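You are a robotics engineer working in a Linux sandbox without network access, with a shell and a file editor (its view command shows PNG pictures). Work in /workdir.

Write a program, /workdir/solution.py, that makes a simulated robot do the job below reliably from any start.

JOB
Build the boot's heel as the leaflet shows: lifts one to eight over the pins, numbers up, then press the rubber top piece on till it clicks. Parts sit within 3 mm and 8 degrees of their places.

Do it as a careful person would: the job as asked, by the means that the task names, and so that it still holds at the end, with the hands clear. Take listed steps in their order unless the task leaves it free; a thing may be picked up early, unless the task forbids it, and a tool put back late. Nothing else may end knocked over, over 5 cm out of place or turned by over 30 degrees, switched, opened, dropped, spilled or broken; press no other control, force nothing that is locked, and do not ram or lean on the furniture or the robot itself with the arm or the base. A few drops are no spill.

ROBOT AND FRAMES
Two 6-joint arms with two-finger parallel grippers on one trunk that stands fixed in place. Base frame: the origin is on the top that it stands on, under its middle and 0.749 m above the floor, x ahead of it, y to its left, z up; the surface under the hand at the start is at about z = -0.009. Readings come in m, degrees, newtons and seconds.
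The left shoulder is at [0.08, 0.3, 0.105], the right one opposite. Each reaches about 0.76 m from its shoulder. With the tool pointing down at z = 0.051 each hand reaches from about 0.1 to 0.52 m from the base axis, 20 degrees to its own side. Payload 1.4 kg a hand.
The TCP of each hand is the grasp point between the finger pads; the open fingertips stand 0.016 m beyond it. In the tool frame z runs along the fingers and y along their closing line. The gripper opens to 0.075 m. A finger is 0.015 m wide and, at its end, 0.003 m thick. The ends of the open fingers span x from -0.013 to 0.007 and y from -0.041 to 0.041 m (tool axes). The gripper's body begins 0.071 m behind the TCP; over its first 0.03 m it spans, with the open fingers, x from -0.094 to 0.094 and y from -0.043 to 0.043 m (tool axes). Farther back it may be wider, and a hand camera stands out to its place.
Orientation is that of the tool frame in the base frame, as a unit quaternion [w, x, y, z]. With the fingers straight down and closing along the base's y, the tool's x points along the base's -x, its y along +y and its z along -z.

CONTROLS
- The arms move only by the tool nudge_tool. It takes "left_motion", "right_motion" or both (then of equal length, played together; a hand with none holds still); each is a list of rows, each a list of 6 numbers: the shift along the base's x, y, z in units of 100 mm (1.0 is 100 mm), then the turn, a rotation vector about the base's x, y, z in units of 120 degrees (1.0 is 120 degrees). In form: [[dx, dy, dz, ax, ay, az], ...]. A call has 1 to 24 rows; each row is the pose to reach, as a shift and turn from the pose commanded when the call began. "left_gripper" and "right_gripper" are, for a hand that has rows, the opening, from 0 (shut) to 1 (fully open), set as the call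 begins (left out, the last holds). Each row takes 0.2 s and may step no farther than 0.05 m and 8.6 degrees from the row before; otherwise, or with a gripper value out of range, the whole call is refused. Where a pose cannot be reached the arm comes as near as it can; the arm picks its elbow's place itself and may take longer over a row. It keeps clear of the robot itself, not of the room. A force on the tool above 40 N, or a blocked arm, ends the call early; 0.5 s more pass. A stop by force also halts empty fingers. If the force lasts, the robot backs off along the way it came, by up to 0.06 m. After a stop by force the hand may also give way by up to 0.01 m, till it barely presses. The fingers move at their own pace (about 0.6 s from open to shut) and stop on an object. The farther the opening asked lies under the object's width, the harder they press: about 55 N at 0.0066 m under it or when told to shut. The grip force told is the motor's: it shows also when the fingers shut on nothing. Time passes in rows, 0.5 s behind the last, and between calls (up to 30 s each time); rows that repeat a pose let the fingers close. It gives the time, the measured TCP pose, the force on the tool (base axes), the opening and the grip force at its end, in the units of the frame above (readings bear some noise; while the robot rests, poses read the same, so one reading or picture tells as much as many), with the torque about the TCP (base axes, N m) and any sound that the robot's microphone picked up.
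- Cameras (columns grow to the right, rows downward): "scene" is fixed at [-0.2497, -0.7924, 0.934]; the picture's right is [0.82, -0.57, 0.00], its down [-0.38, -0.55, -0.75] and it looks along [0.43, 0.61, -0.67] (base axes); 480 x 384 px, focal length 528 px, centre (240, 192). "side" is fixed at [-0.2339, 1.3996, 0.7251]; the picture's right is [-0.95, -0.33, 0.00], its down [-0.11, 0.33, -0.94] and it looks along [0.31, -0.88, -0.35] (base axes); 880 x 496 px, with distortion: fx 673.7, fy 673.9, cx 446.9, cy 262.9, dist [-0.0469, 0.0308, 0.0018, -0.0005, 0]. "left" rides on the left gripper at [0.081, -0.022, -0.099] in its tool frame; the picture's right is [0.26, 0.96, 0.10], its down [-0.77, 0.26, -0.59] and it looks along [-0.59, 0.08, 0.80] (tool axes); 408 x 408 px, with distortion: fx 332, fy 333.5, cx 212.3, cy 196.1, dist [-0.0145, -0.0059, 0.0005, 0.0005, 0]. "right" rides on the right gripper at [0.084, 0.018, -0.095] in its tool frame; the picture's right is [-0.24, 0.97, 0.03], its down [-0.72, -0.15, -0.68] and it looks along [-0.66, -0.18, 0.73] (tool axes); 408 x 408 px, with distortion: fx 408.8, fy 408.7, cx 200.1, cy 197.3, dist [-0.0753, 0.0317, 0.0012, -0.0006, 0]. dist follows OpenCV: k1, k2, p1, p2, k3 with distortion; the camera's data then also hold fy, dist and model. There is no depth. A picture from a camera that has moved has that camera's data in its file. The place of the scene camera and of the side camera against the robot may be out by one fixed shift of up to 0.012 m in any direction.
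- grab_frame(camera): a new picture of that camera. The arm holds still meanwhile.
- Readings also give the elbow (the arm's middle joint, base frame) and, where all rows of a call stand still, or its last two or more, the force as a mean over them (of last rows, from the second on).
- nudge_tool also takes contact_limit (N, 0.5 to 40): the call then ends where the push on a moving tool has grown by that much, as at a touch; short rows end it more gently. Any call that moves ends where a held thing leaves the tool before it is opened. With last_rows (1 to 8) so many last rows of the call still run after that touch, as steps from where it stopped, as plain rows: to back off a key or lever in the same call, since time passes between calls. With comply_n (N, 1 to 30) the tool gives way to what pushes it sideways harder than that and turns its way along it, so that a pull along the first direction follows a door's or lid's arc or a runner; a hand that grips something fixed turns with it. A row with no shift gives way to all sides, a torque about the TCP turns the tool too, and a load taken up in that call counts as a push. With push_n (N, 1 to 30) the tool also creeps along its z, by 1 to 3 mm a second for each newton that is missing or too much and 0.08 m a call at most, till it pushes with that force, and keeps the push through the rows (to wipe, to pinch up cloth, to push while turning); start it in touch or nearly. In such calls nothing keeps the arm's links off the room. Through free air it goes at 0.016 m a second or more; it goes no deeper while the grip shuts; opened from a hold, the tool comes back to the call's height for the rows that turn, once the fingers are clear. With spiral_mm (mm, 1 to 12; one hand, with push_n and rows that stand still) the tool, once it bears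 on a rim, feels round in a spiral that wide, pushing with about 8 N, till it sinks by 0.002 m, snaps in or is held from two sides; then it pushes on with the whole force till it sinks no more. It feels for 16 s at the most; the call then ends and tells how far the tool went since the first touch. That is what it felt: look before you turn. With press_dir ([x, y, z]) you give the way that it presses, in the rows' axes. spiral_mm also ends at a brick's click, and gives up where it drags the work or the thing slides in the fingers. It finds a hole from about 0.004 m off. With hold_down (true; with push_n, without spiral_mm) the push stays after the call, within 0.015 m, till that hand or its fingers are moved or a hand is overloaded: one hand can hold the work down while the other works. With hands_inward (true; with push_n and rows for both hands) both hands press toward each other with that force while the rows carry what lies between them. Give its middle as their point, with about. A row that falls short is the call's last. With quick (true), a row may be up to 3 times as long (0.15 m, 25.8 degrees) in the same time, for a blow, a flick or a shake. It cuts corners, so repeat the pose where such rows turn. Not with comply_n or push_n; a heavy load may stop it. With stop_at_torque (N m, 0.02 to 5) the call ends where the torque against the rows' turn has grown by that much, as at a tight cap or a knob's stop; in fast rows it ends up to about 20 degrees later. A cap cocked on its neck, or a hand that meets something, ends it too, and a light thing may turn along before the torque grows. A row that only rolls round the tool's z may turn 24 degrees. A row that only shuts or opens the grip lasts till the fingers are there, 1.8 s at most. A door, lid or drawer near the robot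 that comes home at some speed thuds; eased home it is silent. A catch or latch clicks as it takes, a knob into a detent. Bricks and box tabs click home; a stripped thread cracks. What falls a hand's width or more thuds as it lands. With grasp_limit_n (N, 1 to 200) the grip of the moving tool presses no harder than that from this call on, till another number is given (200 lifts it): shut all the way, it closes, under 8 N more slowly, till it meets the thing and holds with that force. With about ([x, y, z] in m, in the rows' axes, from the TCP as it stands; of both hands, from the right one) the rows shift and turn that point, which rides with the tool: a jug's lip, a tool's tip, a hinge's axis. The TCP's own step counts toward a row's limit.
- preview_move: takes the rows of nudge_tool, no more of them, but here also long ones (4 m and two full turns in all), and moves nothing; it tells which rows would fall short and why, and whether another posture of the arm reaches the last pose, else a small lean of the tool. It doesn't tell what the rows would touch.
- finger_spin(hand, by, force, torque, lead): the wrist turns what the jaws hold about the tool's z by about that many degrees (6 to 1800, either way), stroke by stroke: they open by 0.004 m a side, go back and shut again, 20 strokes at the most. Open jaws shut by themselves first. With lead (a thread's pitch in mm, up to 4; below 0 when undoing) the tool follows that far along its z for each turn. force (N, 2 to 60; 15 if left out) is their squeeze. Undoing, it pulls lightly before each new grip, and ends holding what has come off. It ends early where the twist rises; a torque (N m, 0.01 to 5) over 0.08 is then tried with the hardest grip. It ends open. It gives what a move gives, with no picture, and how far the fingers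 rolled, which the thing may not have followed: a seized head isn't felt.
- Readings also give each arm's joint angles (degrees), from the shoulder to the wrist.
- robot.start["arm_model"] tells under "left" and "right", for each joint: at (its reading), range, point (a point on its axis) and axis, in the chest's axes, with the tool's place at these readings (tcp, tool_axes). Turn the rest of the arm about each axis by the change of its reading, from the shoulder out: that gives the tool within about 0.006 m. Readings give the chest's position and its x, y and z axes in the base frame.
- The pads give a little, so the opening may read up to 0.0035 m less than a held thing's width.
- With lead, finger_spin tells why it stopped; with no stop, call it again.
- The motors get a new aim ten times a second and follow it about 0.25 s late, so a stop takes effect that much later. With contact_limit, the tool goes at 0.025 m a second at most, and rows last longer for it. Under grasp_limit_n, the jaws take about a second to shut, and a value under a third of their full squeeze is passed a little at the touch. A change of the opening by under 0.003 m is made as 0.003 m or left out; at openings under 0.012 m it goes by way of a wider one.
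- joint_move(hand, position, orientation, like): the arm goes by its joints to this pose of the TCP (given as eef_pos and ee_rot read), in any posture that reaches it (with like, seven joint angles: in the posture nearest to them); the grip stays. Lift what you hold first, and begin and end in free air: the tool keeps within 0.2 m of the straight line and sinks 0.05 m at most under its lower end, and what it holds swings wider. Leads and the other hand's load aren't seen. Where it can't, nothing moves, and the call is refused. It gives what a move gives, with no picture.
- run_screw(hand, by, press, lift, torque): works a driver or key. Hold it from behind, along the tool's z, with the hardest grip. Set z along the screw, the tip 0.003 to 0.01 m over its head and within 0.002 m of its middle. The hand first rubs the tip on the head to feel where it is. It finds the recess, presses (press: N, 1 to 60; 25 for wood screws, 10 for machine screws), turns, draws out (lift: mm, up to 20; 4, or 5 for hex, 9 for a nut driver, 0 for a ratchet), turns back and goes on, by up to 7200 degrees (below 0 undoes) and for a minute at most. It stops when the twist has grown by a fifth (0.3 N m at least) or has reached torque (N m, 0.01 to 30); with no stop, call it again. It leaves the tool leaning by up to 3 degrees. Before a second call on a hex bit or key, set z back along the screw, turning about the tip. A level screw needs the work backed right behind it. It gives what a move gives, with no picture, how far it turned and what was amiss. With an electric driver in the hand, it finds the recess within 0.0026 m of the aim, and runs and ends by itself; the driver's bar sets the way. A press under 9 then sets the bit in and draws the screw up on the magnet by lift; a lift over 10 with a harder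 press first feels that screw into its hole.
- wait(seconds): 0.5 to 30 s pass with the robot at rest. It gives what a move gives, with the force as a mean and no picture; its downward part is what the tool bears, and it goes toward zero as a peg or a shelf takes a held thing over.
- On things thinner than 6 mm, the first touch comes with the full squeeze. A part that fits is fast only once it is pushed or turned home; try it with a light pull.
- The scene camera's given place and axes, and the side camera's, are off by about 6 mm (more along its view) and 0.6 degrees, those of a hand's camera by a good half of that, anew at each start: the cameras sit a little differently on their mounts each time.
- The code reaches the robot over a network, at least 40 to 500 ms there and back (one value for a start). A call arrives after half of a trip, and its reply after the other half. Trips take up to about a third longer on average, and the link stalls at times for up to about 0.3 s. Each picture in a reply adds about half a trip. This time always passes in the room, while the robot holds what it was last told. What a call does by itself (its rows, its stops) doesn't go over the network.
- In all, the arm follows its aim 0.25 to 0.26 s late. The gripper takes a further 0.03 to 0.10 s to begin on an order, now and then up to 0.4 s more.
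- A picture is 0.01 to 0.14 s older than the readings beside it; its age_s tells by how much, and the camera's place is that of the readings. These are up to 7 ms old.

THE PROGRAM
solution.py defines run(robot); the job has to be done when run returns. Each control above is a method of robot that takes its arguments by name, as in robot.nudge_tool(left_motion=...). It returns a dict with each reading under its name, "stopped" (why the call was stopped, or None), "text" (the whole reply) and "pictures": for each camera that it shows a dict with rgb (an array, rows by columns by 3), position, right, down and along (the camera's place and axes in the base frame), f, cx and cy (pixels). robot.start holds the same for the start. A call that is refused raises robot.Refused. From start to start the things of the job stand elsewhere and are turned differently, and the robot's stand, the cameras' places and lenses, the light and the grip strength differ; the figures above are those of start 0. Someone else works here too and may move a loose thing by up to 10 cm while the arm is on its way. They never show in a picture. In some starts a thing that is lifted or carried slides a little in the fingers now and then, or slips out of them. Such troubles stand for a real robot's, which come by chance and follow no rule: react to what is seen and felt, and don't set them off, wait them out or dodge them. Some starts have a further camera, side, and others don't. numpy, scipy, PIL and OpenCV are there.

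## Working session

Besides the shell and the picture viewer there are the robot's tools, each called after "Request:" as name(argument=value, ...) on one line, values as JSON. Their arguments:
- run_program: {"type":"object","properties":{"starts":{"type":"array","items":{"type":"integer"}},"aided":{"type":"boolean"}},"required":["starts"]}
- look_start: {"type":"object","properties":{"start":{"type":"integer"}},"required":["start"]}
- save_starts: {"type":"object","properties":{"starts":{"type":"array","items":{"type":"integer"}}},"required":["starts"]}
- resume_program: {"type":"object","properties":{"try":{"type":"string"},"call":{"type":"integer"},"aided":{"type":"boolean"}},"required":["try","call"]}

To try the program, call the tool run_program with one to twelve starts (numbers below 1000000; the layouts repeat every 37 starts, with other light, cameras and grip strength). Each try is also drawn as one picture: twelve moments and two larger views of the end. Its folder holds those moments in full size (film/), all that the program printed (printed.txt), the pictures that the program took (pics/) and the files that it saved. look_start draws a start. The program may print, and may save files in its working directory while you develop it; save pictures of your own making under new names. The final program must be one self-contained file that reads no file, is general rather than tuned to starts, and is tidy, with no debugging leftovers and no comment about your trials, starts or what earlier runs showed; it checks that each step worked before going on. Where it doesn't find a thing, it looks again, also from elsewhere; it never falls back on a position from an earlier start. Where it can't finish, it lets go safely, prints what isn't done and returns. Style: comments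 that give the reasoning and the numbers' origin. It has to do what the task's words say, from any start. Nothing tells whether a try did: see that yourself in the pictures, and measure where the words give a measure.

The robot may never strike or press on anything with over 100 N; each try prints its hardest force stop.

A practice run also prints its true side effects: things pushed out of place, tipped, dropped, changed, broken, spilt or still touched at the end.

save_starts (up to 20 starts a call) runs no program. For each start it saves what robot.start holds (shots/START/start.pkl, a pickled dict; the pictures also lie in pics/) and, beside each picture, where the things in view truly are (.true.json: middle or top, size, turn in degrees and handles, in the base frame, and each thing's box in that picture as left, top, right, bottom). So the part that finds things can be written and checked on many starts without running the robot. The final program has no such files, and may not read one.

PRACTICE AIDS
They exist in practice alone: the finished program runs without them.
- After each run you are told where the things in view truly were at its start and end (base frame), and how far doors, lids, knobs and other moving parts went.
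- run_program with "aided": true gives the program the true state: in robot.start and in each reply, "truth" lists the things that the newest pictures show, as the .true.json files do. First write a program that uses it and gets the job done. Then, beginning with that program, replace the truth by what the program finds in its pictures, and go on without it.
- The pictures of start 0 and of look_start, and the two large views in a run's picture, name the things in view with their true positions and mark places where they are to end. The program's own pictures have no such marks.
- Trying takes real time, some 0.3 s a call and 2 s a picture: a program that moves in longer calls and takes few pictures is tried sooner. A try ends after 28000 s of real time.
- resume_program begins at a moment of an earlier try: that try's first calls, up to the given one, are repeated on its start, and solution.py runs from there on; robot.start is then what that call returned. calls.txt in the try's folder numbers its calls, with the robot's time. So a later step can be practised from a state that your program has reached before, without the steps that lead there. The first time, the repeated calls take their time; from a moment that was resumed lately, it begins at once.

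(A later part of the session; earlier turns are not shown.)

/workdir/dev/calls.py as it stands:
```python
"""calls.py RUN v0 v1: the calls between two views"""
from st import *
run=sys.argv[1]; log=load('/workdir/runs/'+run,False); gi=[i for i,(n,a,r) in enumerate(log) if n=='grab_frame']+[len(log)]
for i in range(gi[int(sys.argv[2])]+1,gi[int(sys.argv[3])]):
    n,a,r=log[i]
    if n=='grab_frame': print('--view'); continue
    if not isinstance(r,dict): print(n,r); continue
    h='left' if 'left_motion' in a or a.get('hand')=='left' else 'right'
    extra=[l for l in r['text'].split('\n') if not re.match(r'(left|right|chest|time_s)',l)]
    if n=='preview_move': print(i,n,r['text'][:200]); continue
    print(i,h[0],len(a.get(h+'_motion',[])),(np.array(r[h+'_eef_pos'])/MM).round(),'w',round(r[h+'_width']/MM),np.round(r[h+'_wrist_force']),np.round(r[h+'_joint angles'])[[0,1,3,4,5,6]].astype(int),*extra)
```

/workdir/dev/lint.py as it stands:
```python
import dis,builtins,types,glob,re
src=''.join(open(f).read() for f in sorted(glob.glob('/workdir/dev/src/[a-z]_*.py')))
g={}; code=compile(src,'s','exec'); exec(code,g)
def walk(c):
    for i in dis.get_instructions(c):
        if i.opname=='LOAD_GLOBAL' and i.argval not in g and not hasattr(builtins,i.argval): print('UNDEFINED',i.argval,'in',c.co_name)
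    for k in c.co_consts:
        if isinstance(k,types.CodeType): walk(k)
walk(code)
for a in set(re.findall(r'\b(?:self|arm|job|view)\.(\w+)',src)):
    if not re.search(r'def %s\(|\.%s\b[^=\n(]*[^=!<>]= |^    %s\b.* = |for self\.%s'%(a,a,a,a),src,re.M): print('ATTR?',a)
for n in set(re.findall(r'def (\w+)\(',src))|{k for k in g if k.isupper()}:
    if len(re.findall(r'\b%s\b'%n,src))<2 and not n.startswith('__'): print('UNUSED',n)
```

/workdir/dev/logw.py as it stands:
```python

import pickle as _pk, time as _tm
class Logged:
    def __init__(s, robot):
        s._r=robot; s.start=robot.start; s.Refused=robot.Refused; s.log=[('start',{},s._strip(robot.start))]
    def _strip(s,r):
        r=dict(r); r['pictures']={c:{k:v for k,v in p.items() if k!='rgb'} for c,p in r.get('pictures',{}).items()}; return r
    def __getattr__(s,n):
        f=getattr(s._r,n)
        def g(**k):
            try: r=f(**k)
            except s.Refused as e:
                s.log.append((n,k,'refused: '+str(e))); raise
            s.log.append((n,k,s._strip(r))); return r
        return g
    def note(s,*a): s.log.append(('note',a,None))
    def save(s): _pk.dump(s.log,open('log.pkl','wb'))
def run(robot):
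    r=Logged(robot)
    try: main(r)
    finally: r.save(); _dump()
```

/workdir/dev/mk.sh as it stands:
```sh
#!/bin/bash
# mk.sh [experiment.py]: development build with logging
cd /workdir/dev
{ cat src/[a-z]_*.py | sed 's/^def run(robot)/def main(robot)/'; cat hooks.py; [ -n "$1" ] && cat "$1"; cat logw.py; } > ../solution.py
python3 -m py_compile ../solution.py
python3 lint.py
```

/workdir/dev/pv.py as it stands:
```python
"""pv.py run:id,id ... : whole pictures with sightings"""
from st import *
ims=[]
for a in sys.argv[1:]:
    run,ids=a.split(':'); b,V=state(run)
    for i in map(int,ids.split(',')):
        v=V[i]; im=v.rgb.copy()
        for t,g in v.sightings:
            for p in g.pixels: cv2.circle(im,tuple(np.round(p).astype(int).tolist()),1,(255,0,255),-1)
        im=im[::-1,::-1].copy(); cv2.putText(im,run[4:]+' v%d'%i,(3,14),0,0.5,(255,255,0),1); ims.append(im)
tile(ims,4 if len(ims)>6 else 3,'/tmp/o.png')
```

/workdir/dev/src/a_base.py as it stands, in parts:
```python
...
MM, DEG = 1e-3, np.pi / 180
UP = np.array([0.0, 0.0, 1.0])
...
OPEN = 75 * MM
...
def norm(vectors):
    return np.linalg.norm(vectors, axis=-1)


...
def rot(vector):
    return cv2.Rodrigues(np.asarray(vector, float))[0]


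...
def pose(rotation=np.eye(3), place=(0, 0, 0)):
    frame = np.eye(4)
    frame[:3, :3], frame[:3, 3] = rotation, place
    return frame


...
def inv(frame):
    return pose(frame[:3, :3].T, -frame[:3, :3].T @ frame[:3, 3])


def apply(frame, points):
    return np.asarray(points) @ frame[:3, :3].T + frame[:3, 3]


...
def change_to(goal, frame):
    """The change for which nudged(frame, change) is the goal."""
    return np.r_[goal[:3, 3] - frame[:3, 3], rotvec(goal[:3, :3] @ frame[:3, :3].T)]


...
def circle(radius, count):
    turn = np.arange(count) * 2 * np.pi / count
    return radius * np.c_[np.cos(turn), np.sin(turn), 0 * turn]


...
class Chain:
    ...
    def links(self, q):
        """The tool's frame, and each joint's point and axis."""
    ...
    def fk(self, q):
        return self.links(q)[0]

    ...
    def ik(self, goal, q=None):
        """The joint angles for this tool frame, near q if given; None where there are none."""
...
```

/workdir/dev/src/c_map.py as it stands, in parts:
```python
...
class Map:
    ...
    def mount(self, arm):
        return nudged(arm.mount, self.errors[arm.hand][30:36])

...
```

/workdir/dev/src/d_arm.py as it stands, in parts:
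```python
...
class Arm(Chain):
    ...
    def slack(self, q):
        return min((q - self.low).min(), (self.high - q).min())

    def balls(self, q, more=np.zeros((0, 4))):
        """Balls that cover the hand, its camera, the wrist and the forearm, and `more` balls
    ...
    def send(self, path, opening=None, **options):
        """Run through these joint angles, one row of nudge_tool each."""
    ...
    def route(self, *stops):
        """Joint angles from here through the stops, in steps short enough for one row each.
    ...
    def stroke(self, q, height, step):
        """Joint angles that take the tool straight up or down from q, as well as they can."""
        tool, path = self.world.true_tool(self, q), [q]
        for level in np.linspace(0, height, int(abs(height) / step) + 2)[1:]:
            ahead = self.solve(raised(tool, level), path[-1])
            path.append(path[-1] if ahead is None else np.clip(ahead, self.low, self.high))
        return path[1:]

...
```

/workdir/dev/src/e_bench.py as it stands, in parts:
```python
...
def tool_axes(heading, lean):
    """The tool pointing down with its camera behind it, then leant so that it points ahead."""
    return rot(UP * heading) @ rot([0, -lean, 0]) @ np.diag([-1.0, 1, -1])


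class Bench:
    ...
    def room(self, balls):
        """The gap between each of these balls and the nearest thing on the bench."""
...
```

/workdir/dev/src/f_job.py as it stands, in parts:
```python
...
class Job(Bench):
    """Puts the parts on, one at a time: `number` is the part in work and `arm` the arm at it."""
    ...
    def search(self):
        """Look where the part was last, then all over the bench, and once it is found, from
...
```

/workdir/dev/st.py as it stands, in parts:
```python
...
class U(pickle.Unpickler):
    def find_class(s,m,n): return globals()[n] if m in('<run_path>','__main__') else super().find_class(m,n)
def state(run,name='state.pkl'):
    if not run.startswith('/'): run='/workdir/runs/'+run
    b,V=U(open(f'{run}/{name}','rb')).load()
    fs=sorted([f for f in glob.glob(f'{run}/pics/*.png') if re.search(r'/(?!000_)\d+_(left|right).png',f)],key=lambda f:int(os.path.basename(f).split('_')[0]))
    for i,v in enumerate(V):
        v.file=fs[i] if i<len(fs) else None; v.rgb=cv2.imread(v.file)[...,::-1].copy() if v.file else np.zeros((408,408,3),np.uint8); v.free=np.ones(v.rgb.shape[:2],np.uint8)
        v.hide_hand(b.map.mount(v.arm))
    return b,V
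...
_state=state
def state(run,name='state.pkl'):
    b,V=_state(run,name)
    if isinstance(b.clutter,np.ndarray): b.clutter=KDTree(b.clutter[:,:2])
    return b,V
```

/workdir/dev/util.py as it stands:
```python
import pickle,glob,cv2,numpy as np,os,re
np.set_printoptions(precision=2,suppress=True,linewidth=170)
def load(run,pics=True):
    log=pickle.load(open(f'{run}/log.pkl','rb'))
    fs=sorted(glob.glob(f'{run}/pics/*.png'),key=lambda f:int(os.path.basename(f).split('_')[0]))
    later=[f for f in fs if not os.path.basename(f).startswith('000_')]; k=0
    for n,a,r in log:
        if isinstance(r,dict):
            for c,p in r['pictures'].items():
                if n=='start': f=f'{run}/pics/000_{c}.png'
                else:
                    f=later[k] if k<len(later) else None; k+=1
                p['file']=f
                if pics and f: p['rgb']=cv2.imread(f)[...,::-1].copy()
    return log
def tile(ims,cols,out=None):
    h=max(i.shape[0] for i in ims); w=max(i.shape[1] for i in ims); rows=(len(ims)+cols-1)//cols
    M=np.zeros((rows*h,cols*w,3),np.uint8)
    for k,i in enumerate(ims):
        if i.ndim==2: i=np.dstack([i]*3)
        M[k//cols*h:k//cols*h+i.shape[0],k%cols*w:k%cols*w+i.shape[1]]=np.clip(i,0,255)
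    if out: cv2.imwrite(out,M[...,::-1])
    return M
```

```bash
cd /workdir/dev && export OMP_NUM_THREADS=1 && cat > x4.py <<'E'
def main(robot):
    b=Job(robot); L,R=b.arms; rng=np.random.default_rng(1)
    for arm in b.arms:
        lifted = pose(rot(-0.4 * arm.axes[1]) @ arm.tool[:3, :3], arm.tool[:3, 3] + 0.12 * UP)
        arm.send(arm.route(np.clip(arm.ik(lifted, arm.q), arm.low, arm.high), b.PARK), OPEN)
    out=[]
    for arm in b.arms:
        for sw in ((-30,0,30,60,90,115) if arm is L else (0,45,90,115)):
            arm.send(arm.route(np.radians([sw,-15,100,80,90,0])))
            n=0
            while n<40:
                r=rng.uniform(0.09,0.3 if sw>50 else 0.22); yaw=np.arctan2(*(arm.fk(arm.q)[:3,3]-arm.points[0])[1::-1])+rng.uniform(-0.25,0.25)
                p=arm.points[0]*[1,1,0]+[r*np.cos(yaw),r*np.sin(yaw),0]
                ax=tool_axes(yaw+rng.uniform(-115,115)*DEG,rng.uniform(-25,35)*DEG)
                fr=[pose(ax,p+UP*z) for z in np.linspace(0.095,0.005,16)]; qs=[]
                for f in fr: qs.append(arm.ik(f,qs[-1] if qs else None))
                if any(q is None or arm.slack(q)<0 for q in qs): continue
                rows=np.array([change_to(f,arm.fk(arm.q)) for f in fr])/np.repeat([0.1,120*DEG],3)
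                rep=robot._r.preview_move(**{arm.hand+'_motion':rows.tolist()}); n+=1
                out.append((arm.hand,qs,fr,{k:v for k,v in rep.items() if k!='pictures'}))
        arm.send(arm.route(b.PARK))
    _pk.dump(out,open('prev.pkl','wb'))
E
./mk.sh x4.py
```

```text
UNUSED tilt_of
```

Request:
run_program(starts=[26])

```text
start 26: the program ran to its end; ended at 189 s after 419 calls; force stops 0; side effects: none; picture: runs/019_start26/film.png
truly, at the start (base frame, m): heel lift middle [0.329, -0.482, 0.014], turned 149.0 degrees; heel lift middle [0.23, 0.053, 0.014], turned 60.0 degrees; heel lift middle [0.323, 0.033, 0.014], turned -119.0 degrees; heel lift middle [0.31, -0.611, 0.014], turned -65.0 degrees; heel lift middle [0.295, -0.053, 0.014], turned -115.0 degrees; heel lift middle [0.259, -0.544, 0.014], turned 133.0 degrees; heel lift middle [0.211, -0.019, 0.014], turned -123.0 degrees; heel lift middle [0.382, -0.551, 0.014], turned -44.0 degrees; rubber top piece middle [0.231, 0.158, -0.001], turned -52.0 degrees; ribbed board middle [0.318, -0.548, 0.003], turned -47.0 degrees; ribbed board middle [0.263, 0.003, 0.003], turned -111.0 degrees; sealed cement tin middle [0.677, 0.102, 0.062], turned 19.0 degrees
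truly, at the end (base frame, m): heel lift middle [0.329, -0.482, 0.014], turned 149.0 degrees; heel lift middle [0.23, 0.053, 0.014], turned 60.0 degrees; heel lift middle [0.323, 0.033, 0.014], turned -119.0 degrees; heel lift middle [0.31, -0.611, 0.014], turned -65.0 degrees; heel lift middle [0.295, -0.053, 0.014], turned -115.0 degrees; heel lift middle [0.259, -0.544, 0.014], turned 133.0 degrees; heel lift middle [0.211, -0.019, 0.014], turned -123.0 degrees; heel lift middle [0.382, -0.551, 0.014], turned -44.0 degrees; rubber top piece middle [0.231, 0.158, -0.001], turned -52.0 degrees; ribbed board middle [0.318, -0.548, 0.003], turned -47.0 degrees
```

```bash
cd /workdir/dev && export OMP_NUM_THREADS=1 && python3 - <<'E'
from st import *
import collections
O=pickle.load(open('/workdir/runs/019_start26/prev.pkl','rb'))
print(O[0][3])
C=collections.Counter(re.sub(r'[-\d.]+','#',l) for o in O for l in o[3]['text'].split('\n'))
for k,v in C.most_common(12): print(v,k[:400])
print([o[3]['text'] for o in O if 'short' in o[3]['text']][:2])
E
```

```text
{'stopped': None, 'text': 'every row is in reach', 'every row is in reach': ''}
191 every row is in reach
26 left hand would fall short: row #, #, #, #, #, #, #, #, #, #, #, #, #, #, #, # (row #: the arm would meet the robot's body; short by # m and # degrees; no clear posture reaches the last pose from here)
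24 left hand would fall short: row #, #, #, #, #, #, #, #, #, #, #, #, #, #, #, # (row #: the arm would meet the robot's body; short by # m and # degrees; no clear posture reaches the last pose from here; it does with the tool turned by [#, #, #] degrees about the base axes)
24 right hand would fall short: row #, #, #, #, #, #, #, #, #, #, #, #, #, #, #, # (row #: the arm would meet the robot's body; short by # m and # degrees; no clear posture reaches the last pose from here)
17 right hand would fall short: row #, #, #, #, #, #, #, #, #, #, #, #, #, #, #, # (row #: the arm would meet the robot's body; short by # m and # degrees; no clear posture reaches the last pose from here; it does with the tool turned by [#, #, #] degrees about the base axes)
8 right hand would fall short: row #, #, #, #, #, #, #, #, #, #, #, #, #, #, #, # (row #: the arm would meet the robot's body; short by # m and # degrees; another posture of the arm reaches the last pose)
7 right hand would fall short: row #, #, #, #, #, #, #, #, #, #, #, # (row #: the arm would meet the robot's body; short by # m and # degrees; no clear posture reaches the last pose from here; it does with the tool turned by [#, #, #] degrees about the base axes)
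6 left hand would fall short: row #, #, #, #, #, #, #, #, #, #, #, #, #, #, #, # (row #: the arm would meet the robot's body; short by # m and # degrees; another posture of the arm reaches the last pose)
6 right hand would fall short: row #, #, #, #, #, #, #, #, #, #, #, # (row #: the arm would meet the robot's body; short by # m and # degrees; no clear posture reaches the last pose from here)
5 left hand would fall short: row #, #, #, #, #, #, #, #, #, #, #, # (row #: the arm would meet the robot's body; short by # m and # degrees; no clear posture reaches the last pose from here; it does with the tool turned by [#, #, #] degrees about the base axes)
5 left hand would fall short: row #, #, #, #, #, #, #, #, #, # (row #: the arm would meet the robot's body; short by # m and # degrees; no clear posture reaches the last pose from here; it does with the tool turned by [#, #, #] degrees about the base axes)
5 left hand would fall short: row #, #, #, #, #, #, #, #, #, #, #, # (row #: the arm would meet the robot's body; short by # m and # degrees; no clear posture reaches the last pose from here)
["left hand would fall short: row 2, 3, 4, 5, 6, 7, 8, 9, 10, 11, 12, 13, 14, 15, 16 (row 2: the arm would meet the robot's body; short by 0.008 m and 1.0 degrees; another posture of the arm reaches the last pose)", "left hand would fall short: row 1, 2, 3, 4, 5, 6, 7, 8, 9, 10, 11, 12, 13, 14, 15, 16 (row 1: the arm would meet the robot's body; short by 0.013 m and 3.0 degrees; no clear posture reaches the last pose from here; it does with the tool turned by [12.0, 4.0, 8.0] degrees about the base axes)"]
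```

```bash
cd /workdir/dev && export OMP_NUM_THREADS=1 && rm -f /tmp/o.png && cat > keep.py <<'E'
from st import *
O=pickle.load(open('/workdir/runs/019_start26/prev.pkl','rb')); b,V=_state('019_start26') if '_state' in globals() else state('019_start26')
A={a.hand:a for a in b.arms}; D=[]
for h,qs,fr,r in O:
    m=re.search(r'short: row (\d+)',r['text']); k=int(m.group(1))-1 if m else 16
    if m and "robot's body" not in r['text']: print(r['text'][:300]); continue
    D.append((h,qs,fr,k))
if __name__=='__main__':
    im=np.full((1400,900,3),255,np.uint8); P=lambda p:(int(250+p[0]*1500),int(700-p[1]*1300*1500/1300*0.9))
    P=lambda p:(int(250+p[0]*1350),int(700-p[1]*1350))
    for h,qs,fr,k in D:
        f=fr[min(k,15)]; col=(0,160,0) if k==16 else (255,0,0) if k==0 else (0,0,255)
        cv2.circle(im,P(f[:3,3]),3,col,-1); cv2.line(im,P(f[:3,3]),P(apply(f,[-0.044,0,-0.125])),col,1)
        if 0<k<16: cv2.putText(im,'%d'%(f[2,3]/MM),P(f[:3,3]),0,0.4,(0,0,0),1)
    for a in b.arms: cv2.circle(im,P(a.points[0]),8,(0,0,0),2)
    cv2.circle(im,P([0,0]),8,(0,0,0),2); tile([im],1,'/tmp/o.png')
    a=A['left']; print(apply(inv(a.tool),a.points)/MM, a.mount[:3,3]/MM)
E
python3 keep.py
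```

```text
[[ 331.52    7.09   70.75]
 [ 312.68    6.4    29.31]
 [ 206.61    2.46 -212.43]
 [ -43.98   -1.29 -240.53]
 [ -83.47   -1.1  -166.5 ]
 [ -44.05   -0.49 -131.19]] [  80.63  -20.2  -100.48]
```

View /tmp/o.png

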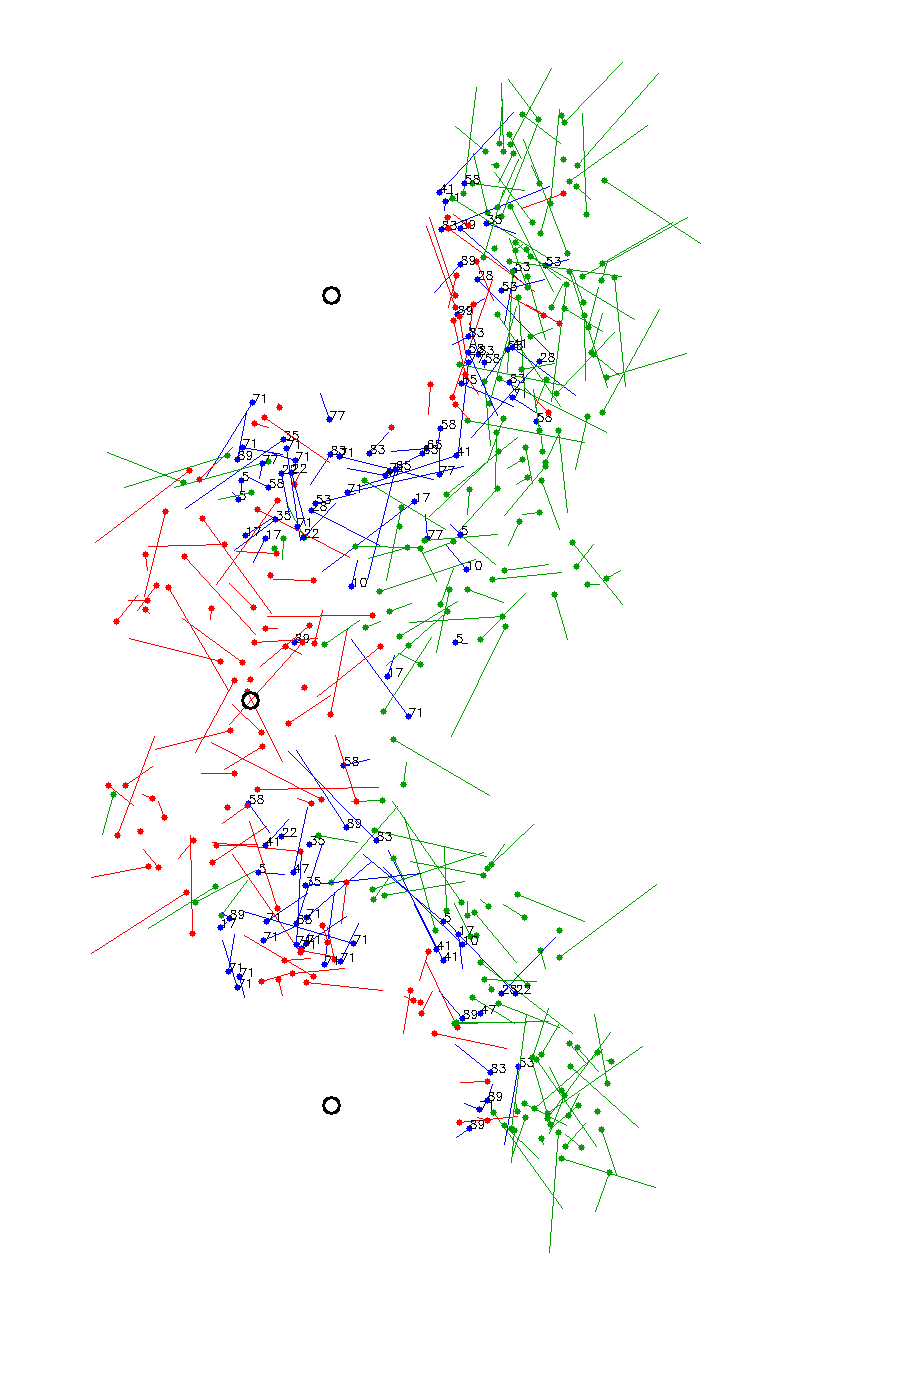

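```bash
cd /workdir/dev && export OMP_NUM_THREADS=1 && cat > /tmp/a.py <<'E'
import sys; sys.path.insert(0,'/workdir/dev')
from keep import *
from scipy.optimize import least_squares
S=[]
for h,qs,fr,k in D:
    if k<16: S.append((h,qs[k],-1,k))
    if k>0: S.append((h,qs[k-1],1,k))
T=np.array([A[h].fk(q) for h,q,_,_ in S]); J=np.array([A[h].links(q)[1] for h,q,_,_ in S]); y=np.array([s[2] for s in S]); base=np.array([A[s[0]].points[0]*[1,1,0] for s in S]); cam=np.array([A[s[0]].mount[:3,3] for s in S])
print(len(S),base[0])
def box(l,lo,hi):
    o=np.maximum(np.array(lo)-l,l-np.array(hi)); return norm(np.maximum(o,0))+np.minimum(o.max(-1),0)
def gaps(p):
    hb=p[:24].reshape(6,4); hb=np.vstack([hb,hb*[1,-1,1,1]])
    loc=np.concatenate([np.broadcast_to(hb[:,:3],(len(S),12,3)),cam[:,None]/MM],1); r=np.r_[hb[:,3],p[24],p[25]]
    c=np.concatenate([np.einsum('nij,nkj->nki',T[:,:3,:3],loc)+T[:,None,:3,3]/MM,J[:,3:4]/MM],1); l=c-base[:,None]/MM; w=p[26:]
    def cyl(l,R,H): o=np.stack([norm(l[...,:2])-R,l[...,2]-H],-1); return norm(np.maximum(o,0))+np.minimum(o.max(-1),0)
    def cap(c,a,e,R): d=e-a; t=np.clip(((c-a)*d).sum(-1)/(d*d).sum(-1),0,1); return norm(c-a-t[...,None]*d)-R
    g=[cyl(l,w[0],w[1]),box(l,(-w[2],-w[3],-99),(w[2],w[3],w[4])),cyl(c-[w[5],w[6],0],w[7],w[8]),cap(c,np.array([w[5],w[6],0]),np.array([w[9],w[6],900]),w[10]),cap(c,J[:,1:2]/MM,J[:,2:3]/MM,w[11])]
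    return np.stack(g,-1)-r[:,None]
p0=np.array([-44,0,-125,48, -50,30,-95,34, -8,50,-50,22, -78,55,-62,14, -48,46,-32,10, 0,39,8,10, 24,45, 50,120,45,110,30,0,0,60,70,-150,35,45.])
def res(p): return np.r_[np.sqrt(np.logaddexp(0,-y*gaps(p).min((1,2))/2)+1e-9),(p-p0)/25]
print('start',np.mean(y*gaps(p0).min((1,2))>0))
p=least_squares(res,p0,loss='soft_l1',max_nfev=150).x; G=gaps(p); g=G.min((1,2))
print(p[:24].reshape(6,4).round(),p[24:].round(),np.mean(y*g>0),np.sort(y*g)[:25].round())
import collections; print(collections.Counter((int(i//5)%6 if i//5<12 else int(i//5),int(i%5)) for i in G.reshape(len(S),-1).argmin(1)[y<0]))
E
python3 /tmp/a.py
```

```text
504 [0.06 0.3  0.  ]
start 0.7400793650793651
[[ -43.   -0. -125.   47.]
 [ -46.   34.  -91.   36.]
 [  -4.   52.  -62.   17.]
 [ -64.   57.  -57.   12.]
 [ -62.   52.  -41.   11.]
 [  -5.   34.    2.   19.]] [  14.   48.   56.  114.   32.  110.   53.  -16.    5.   50.   75. -163.   49.   44.] 0.8432539682539683 [-54. -25. -24. -22. -15. -13. -12. -11.  -9.  -8.  -7.  -7.  -6.  -6.  -6.  -6.  -6.  -5.  -5.  -5.  -4.  -4.  -4.  -3.  -3.]
Counter({(12, 4): 45, (5, 1): 28, (2, 4): 21, (1, 3): 18, (5, 4): 17, (2, 3): 12, (3, 3): 10, (13, 3): 9, (4, 3): 6, (5, 3): 6, (2, 1): 6, (12, 1): 5, (3, 4): 4, (4, 4): 3, (0, 3): 3, (4, 2): 3, (12, 0): 2, (5, 0): 2, (4, 1): 2, (5, 2): 2, (1, 4): 1, (12, 2): 1, (12, 3): 1, (3, 1): 1, (2, 2): 1})
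```

```bash
cd /workdir/dev && export OMP_NUM_THREADS=1 && rm -f /tmp/o.png && sed -n '/^9 right 180 36/,$p' ../runs/018_start1/trace.txt | head -14; python3 calls.py 018_start1 109 110; python3 pv.py 018_start1:108,109,130,131,132,136,208 016_start3:74; python3 - <<'E'
import sys; sys.path.insert(0,'/workdir/dev')
from st import *
for run,a,c,nm in (('018_start1',109,110,'rubber top piece'),):
  log=load('/workdir/runs/'+run,False); gi=[i for i,(n,a,r) in enumerate(log) if n=='grab_frame']
  for i in range(gi[a],gi[c]+1):
    t=log[i][2].get('truth'); t=t['things'] if isinstance(t,dict) else t
    print(i,log[i][0],[x for x in t or [] if x['name']==nm])
b,V=state('018_start14'); b0,_=state('018_start14','state0.pkl'); v=V[64]; a=v.arm; b.stacked=3
q=a.stroke(v.q,-4*MM,5*MM)[-1]; B=a.balls(q); print((b.room(B)/MM).round(), (apply(inv(b.heel.frame),B[:,:3])/MM).round()[:10], apply(inv(b.heel.frame)@v.tool,[[0,y,0.015] for y in(-0.033,0.033)])/MM)
E
```

```text
9 right 180 36 op 39.0 at [167 248  10] tilt 0  t 679 cpu 42
  v108 held [-0.9  0.2 11.8] [ 1 -1  1] sup 0.88 w 33.0  F [-3 -6 -2]
  v109 held [-4.4 -1.6 17. ] [ 0 -2  1] sup 0.95 w 33.0 heel [-11.5   4.8 110. ] [1 1 1] F [3 3 4]
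  v109 number 8 0.95 [ 0. -1.]
  !! send stopped in row 4 (right hand): the held thing left the tool (after v109)
  v110 home False
  v111 home False
  v112 home False
  v113 home False
  search -> v130
9 right -90 30 op 44.4 at [543 -89  10] tilt 0 REST [120  20   5] t 839 cpu 61
  v133 held [-4.7 -0.7  7. ] [-4 -2 -4] sup 0.85 w 39.2  F [-6 -3 -3]
9 left 0 24 op 38.9 at [121  15   9] tilt 0  t 886 cpu 63
  v137 held [-3.1  1.2  8.5] [-1 -4  0] sup 0.93 w 34.1  F [ 1  0 -2]
369 r 9 [298. -28. 208.] w 0 [-1. -1. -1.] [ 44  12  73  76  68 -44] heard: thud stopped in row 4 (right hand): the held thing left the tool; the commanded pose is now the measured one
370 r 5 [298. -28. 208.] w 0 [0. 2. 1.] [ 44  12  73  76  68 -44]
371 r 5 [298. -28. 208.] w 75 [-0. -0.  0.] [ 44  12  73  76  68 -44]
372 r 6 [301. -26. 255.] w 75 [-6. -4. -8.] [ 43  16  56  87  68 -44]
368 grab_frame [{'name': 'rubber top piece', 'centre': [0.289, 0.004, 0.234], 'size': [0.045, 0.039, 0.009], 'yaw': -90.0, 'tilt': 2, 'foot_top_z': [0.228, 0.239]}]
369 nudge_tool [{'name': 'rubber top piece', 'centre': [0.533, -0.098, 0.011], 'size': [0.045, 0.039, 0.009], 'yaw': 66.0, 'tilt': 167, 'foot_top_z': [0.001, 0.022]}]
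370 nudge_tool [{'name': 'rubber top piece', 'centre': [0.537, -0.096, 0.004], 'size': [0.045, 0.039, 0.009], 'yaw': 66.0, 'tilt': 180, 'foot_top_z': [-0.001, 0.008]}]
371 nudge_tool [{'name': 'rubber top piece', 'centre': [0.537, -0.096, 0.004], 'size': [0.045, 0.039, 0.009], 'yaw': 66.0, 'tilt': 180, 'foot_top_z': [-0.001, 0.008]}]
372 nudge_tool [{'name': 'rubber top piece', 'centre': [0.537, -0.096, 0.004], 'size': [0.045, 0.039, 0.009], 'yaw': 66.0, 'tilt': 180, 'foot_top_z': [-0.001, 0.008]}]
373 grab_frame [{'name': 'rubber top piece', 'centre': [0.537, -0.096, 0.004], 'size': [0.045, 0.039, 0.009], 'yaw': 66.0, 'tilt': 180, 'foot_top_z': [-0.001, 0.008]}]
[ 27.  10.  42.  11.  15.  27.  27.  64.  21.  35.   7.  45. 180. 144.  88.  65.] [[ -93.  -27.   56.]
 [ -67.  -47.   29.]
 [ -83.  -77.  -27.]
 [ -23.  -55.    6.]
 [ -45.  -55.  -32.]
 [ -93.  -27.   56.]
 [ -93.    7.   29.]
 [-125.   14.  -27.]
 [ -70.   45.    6.]
 [ -84.   29.  -31.]] [[ -78.27  -54.93  -86.81]
 [-106.26    4.84  -86.75]]
```

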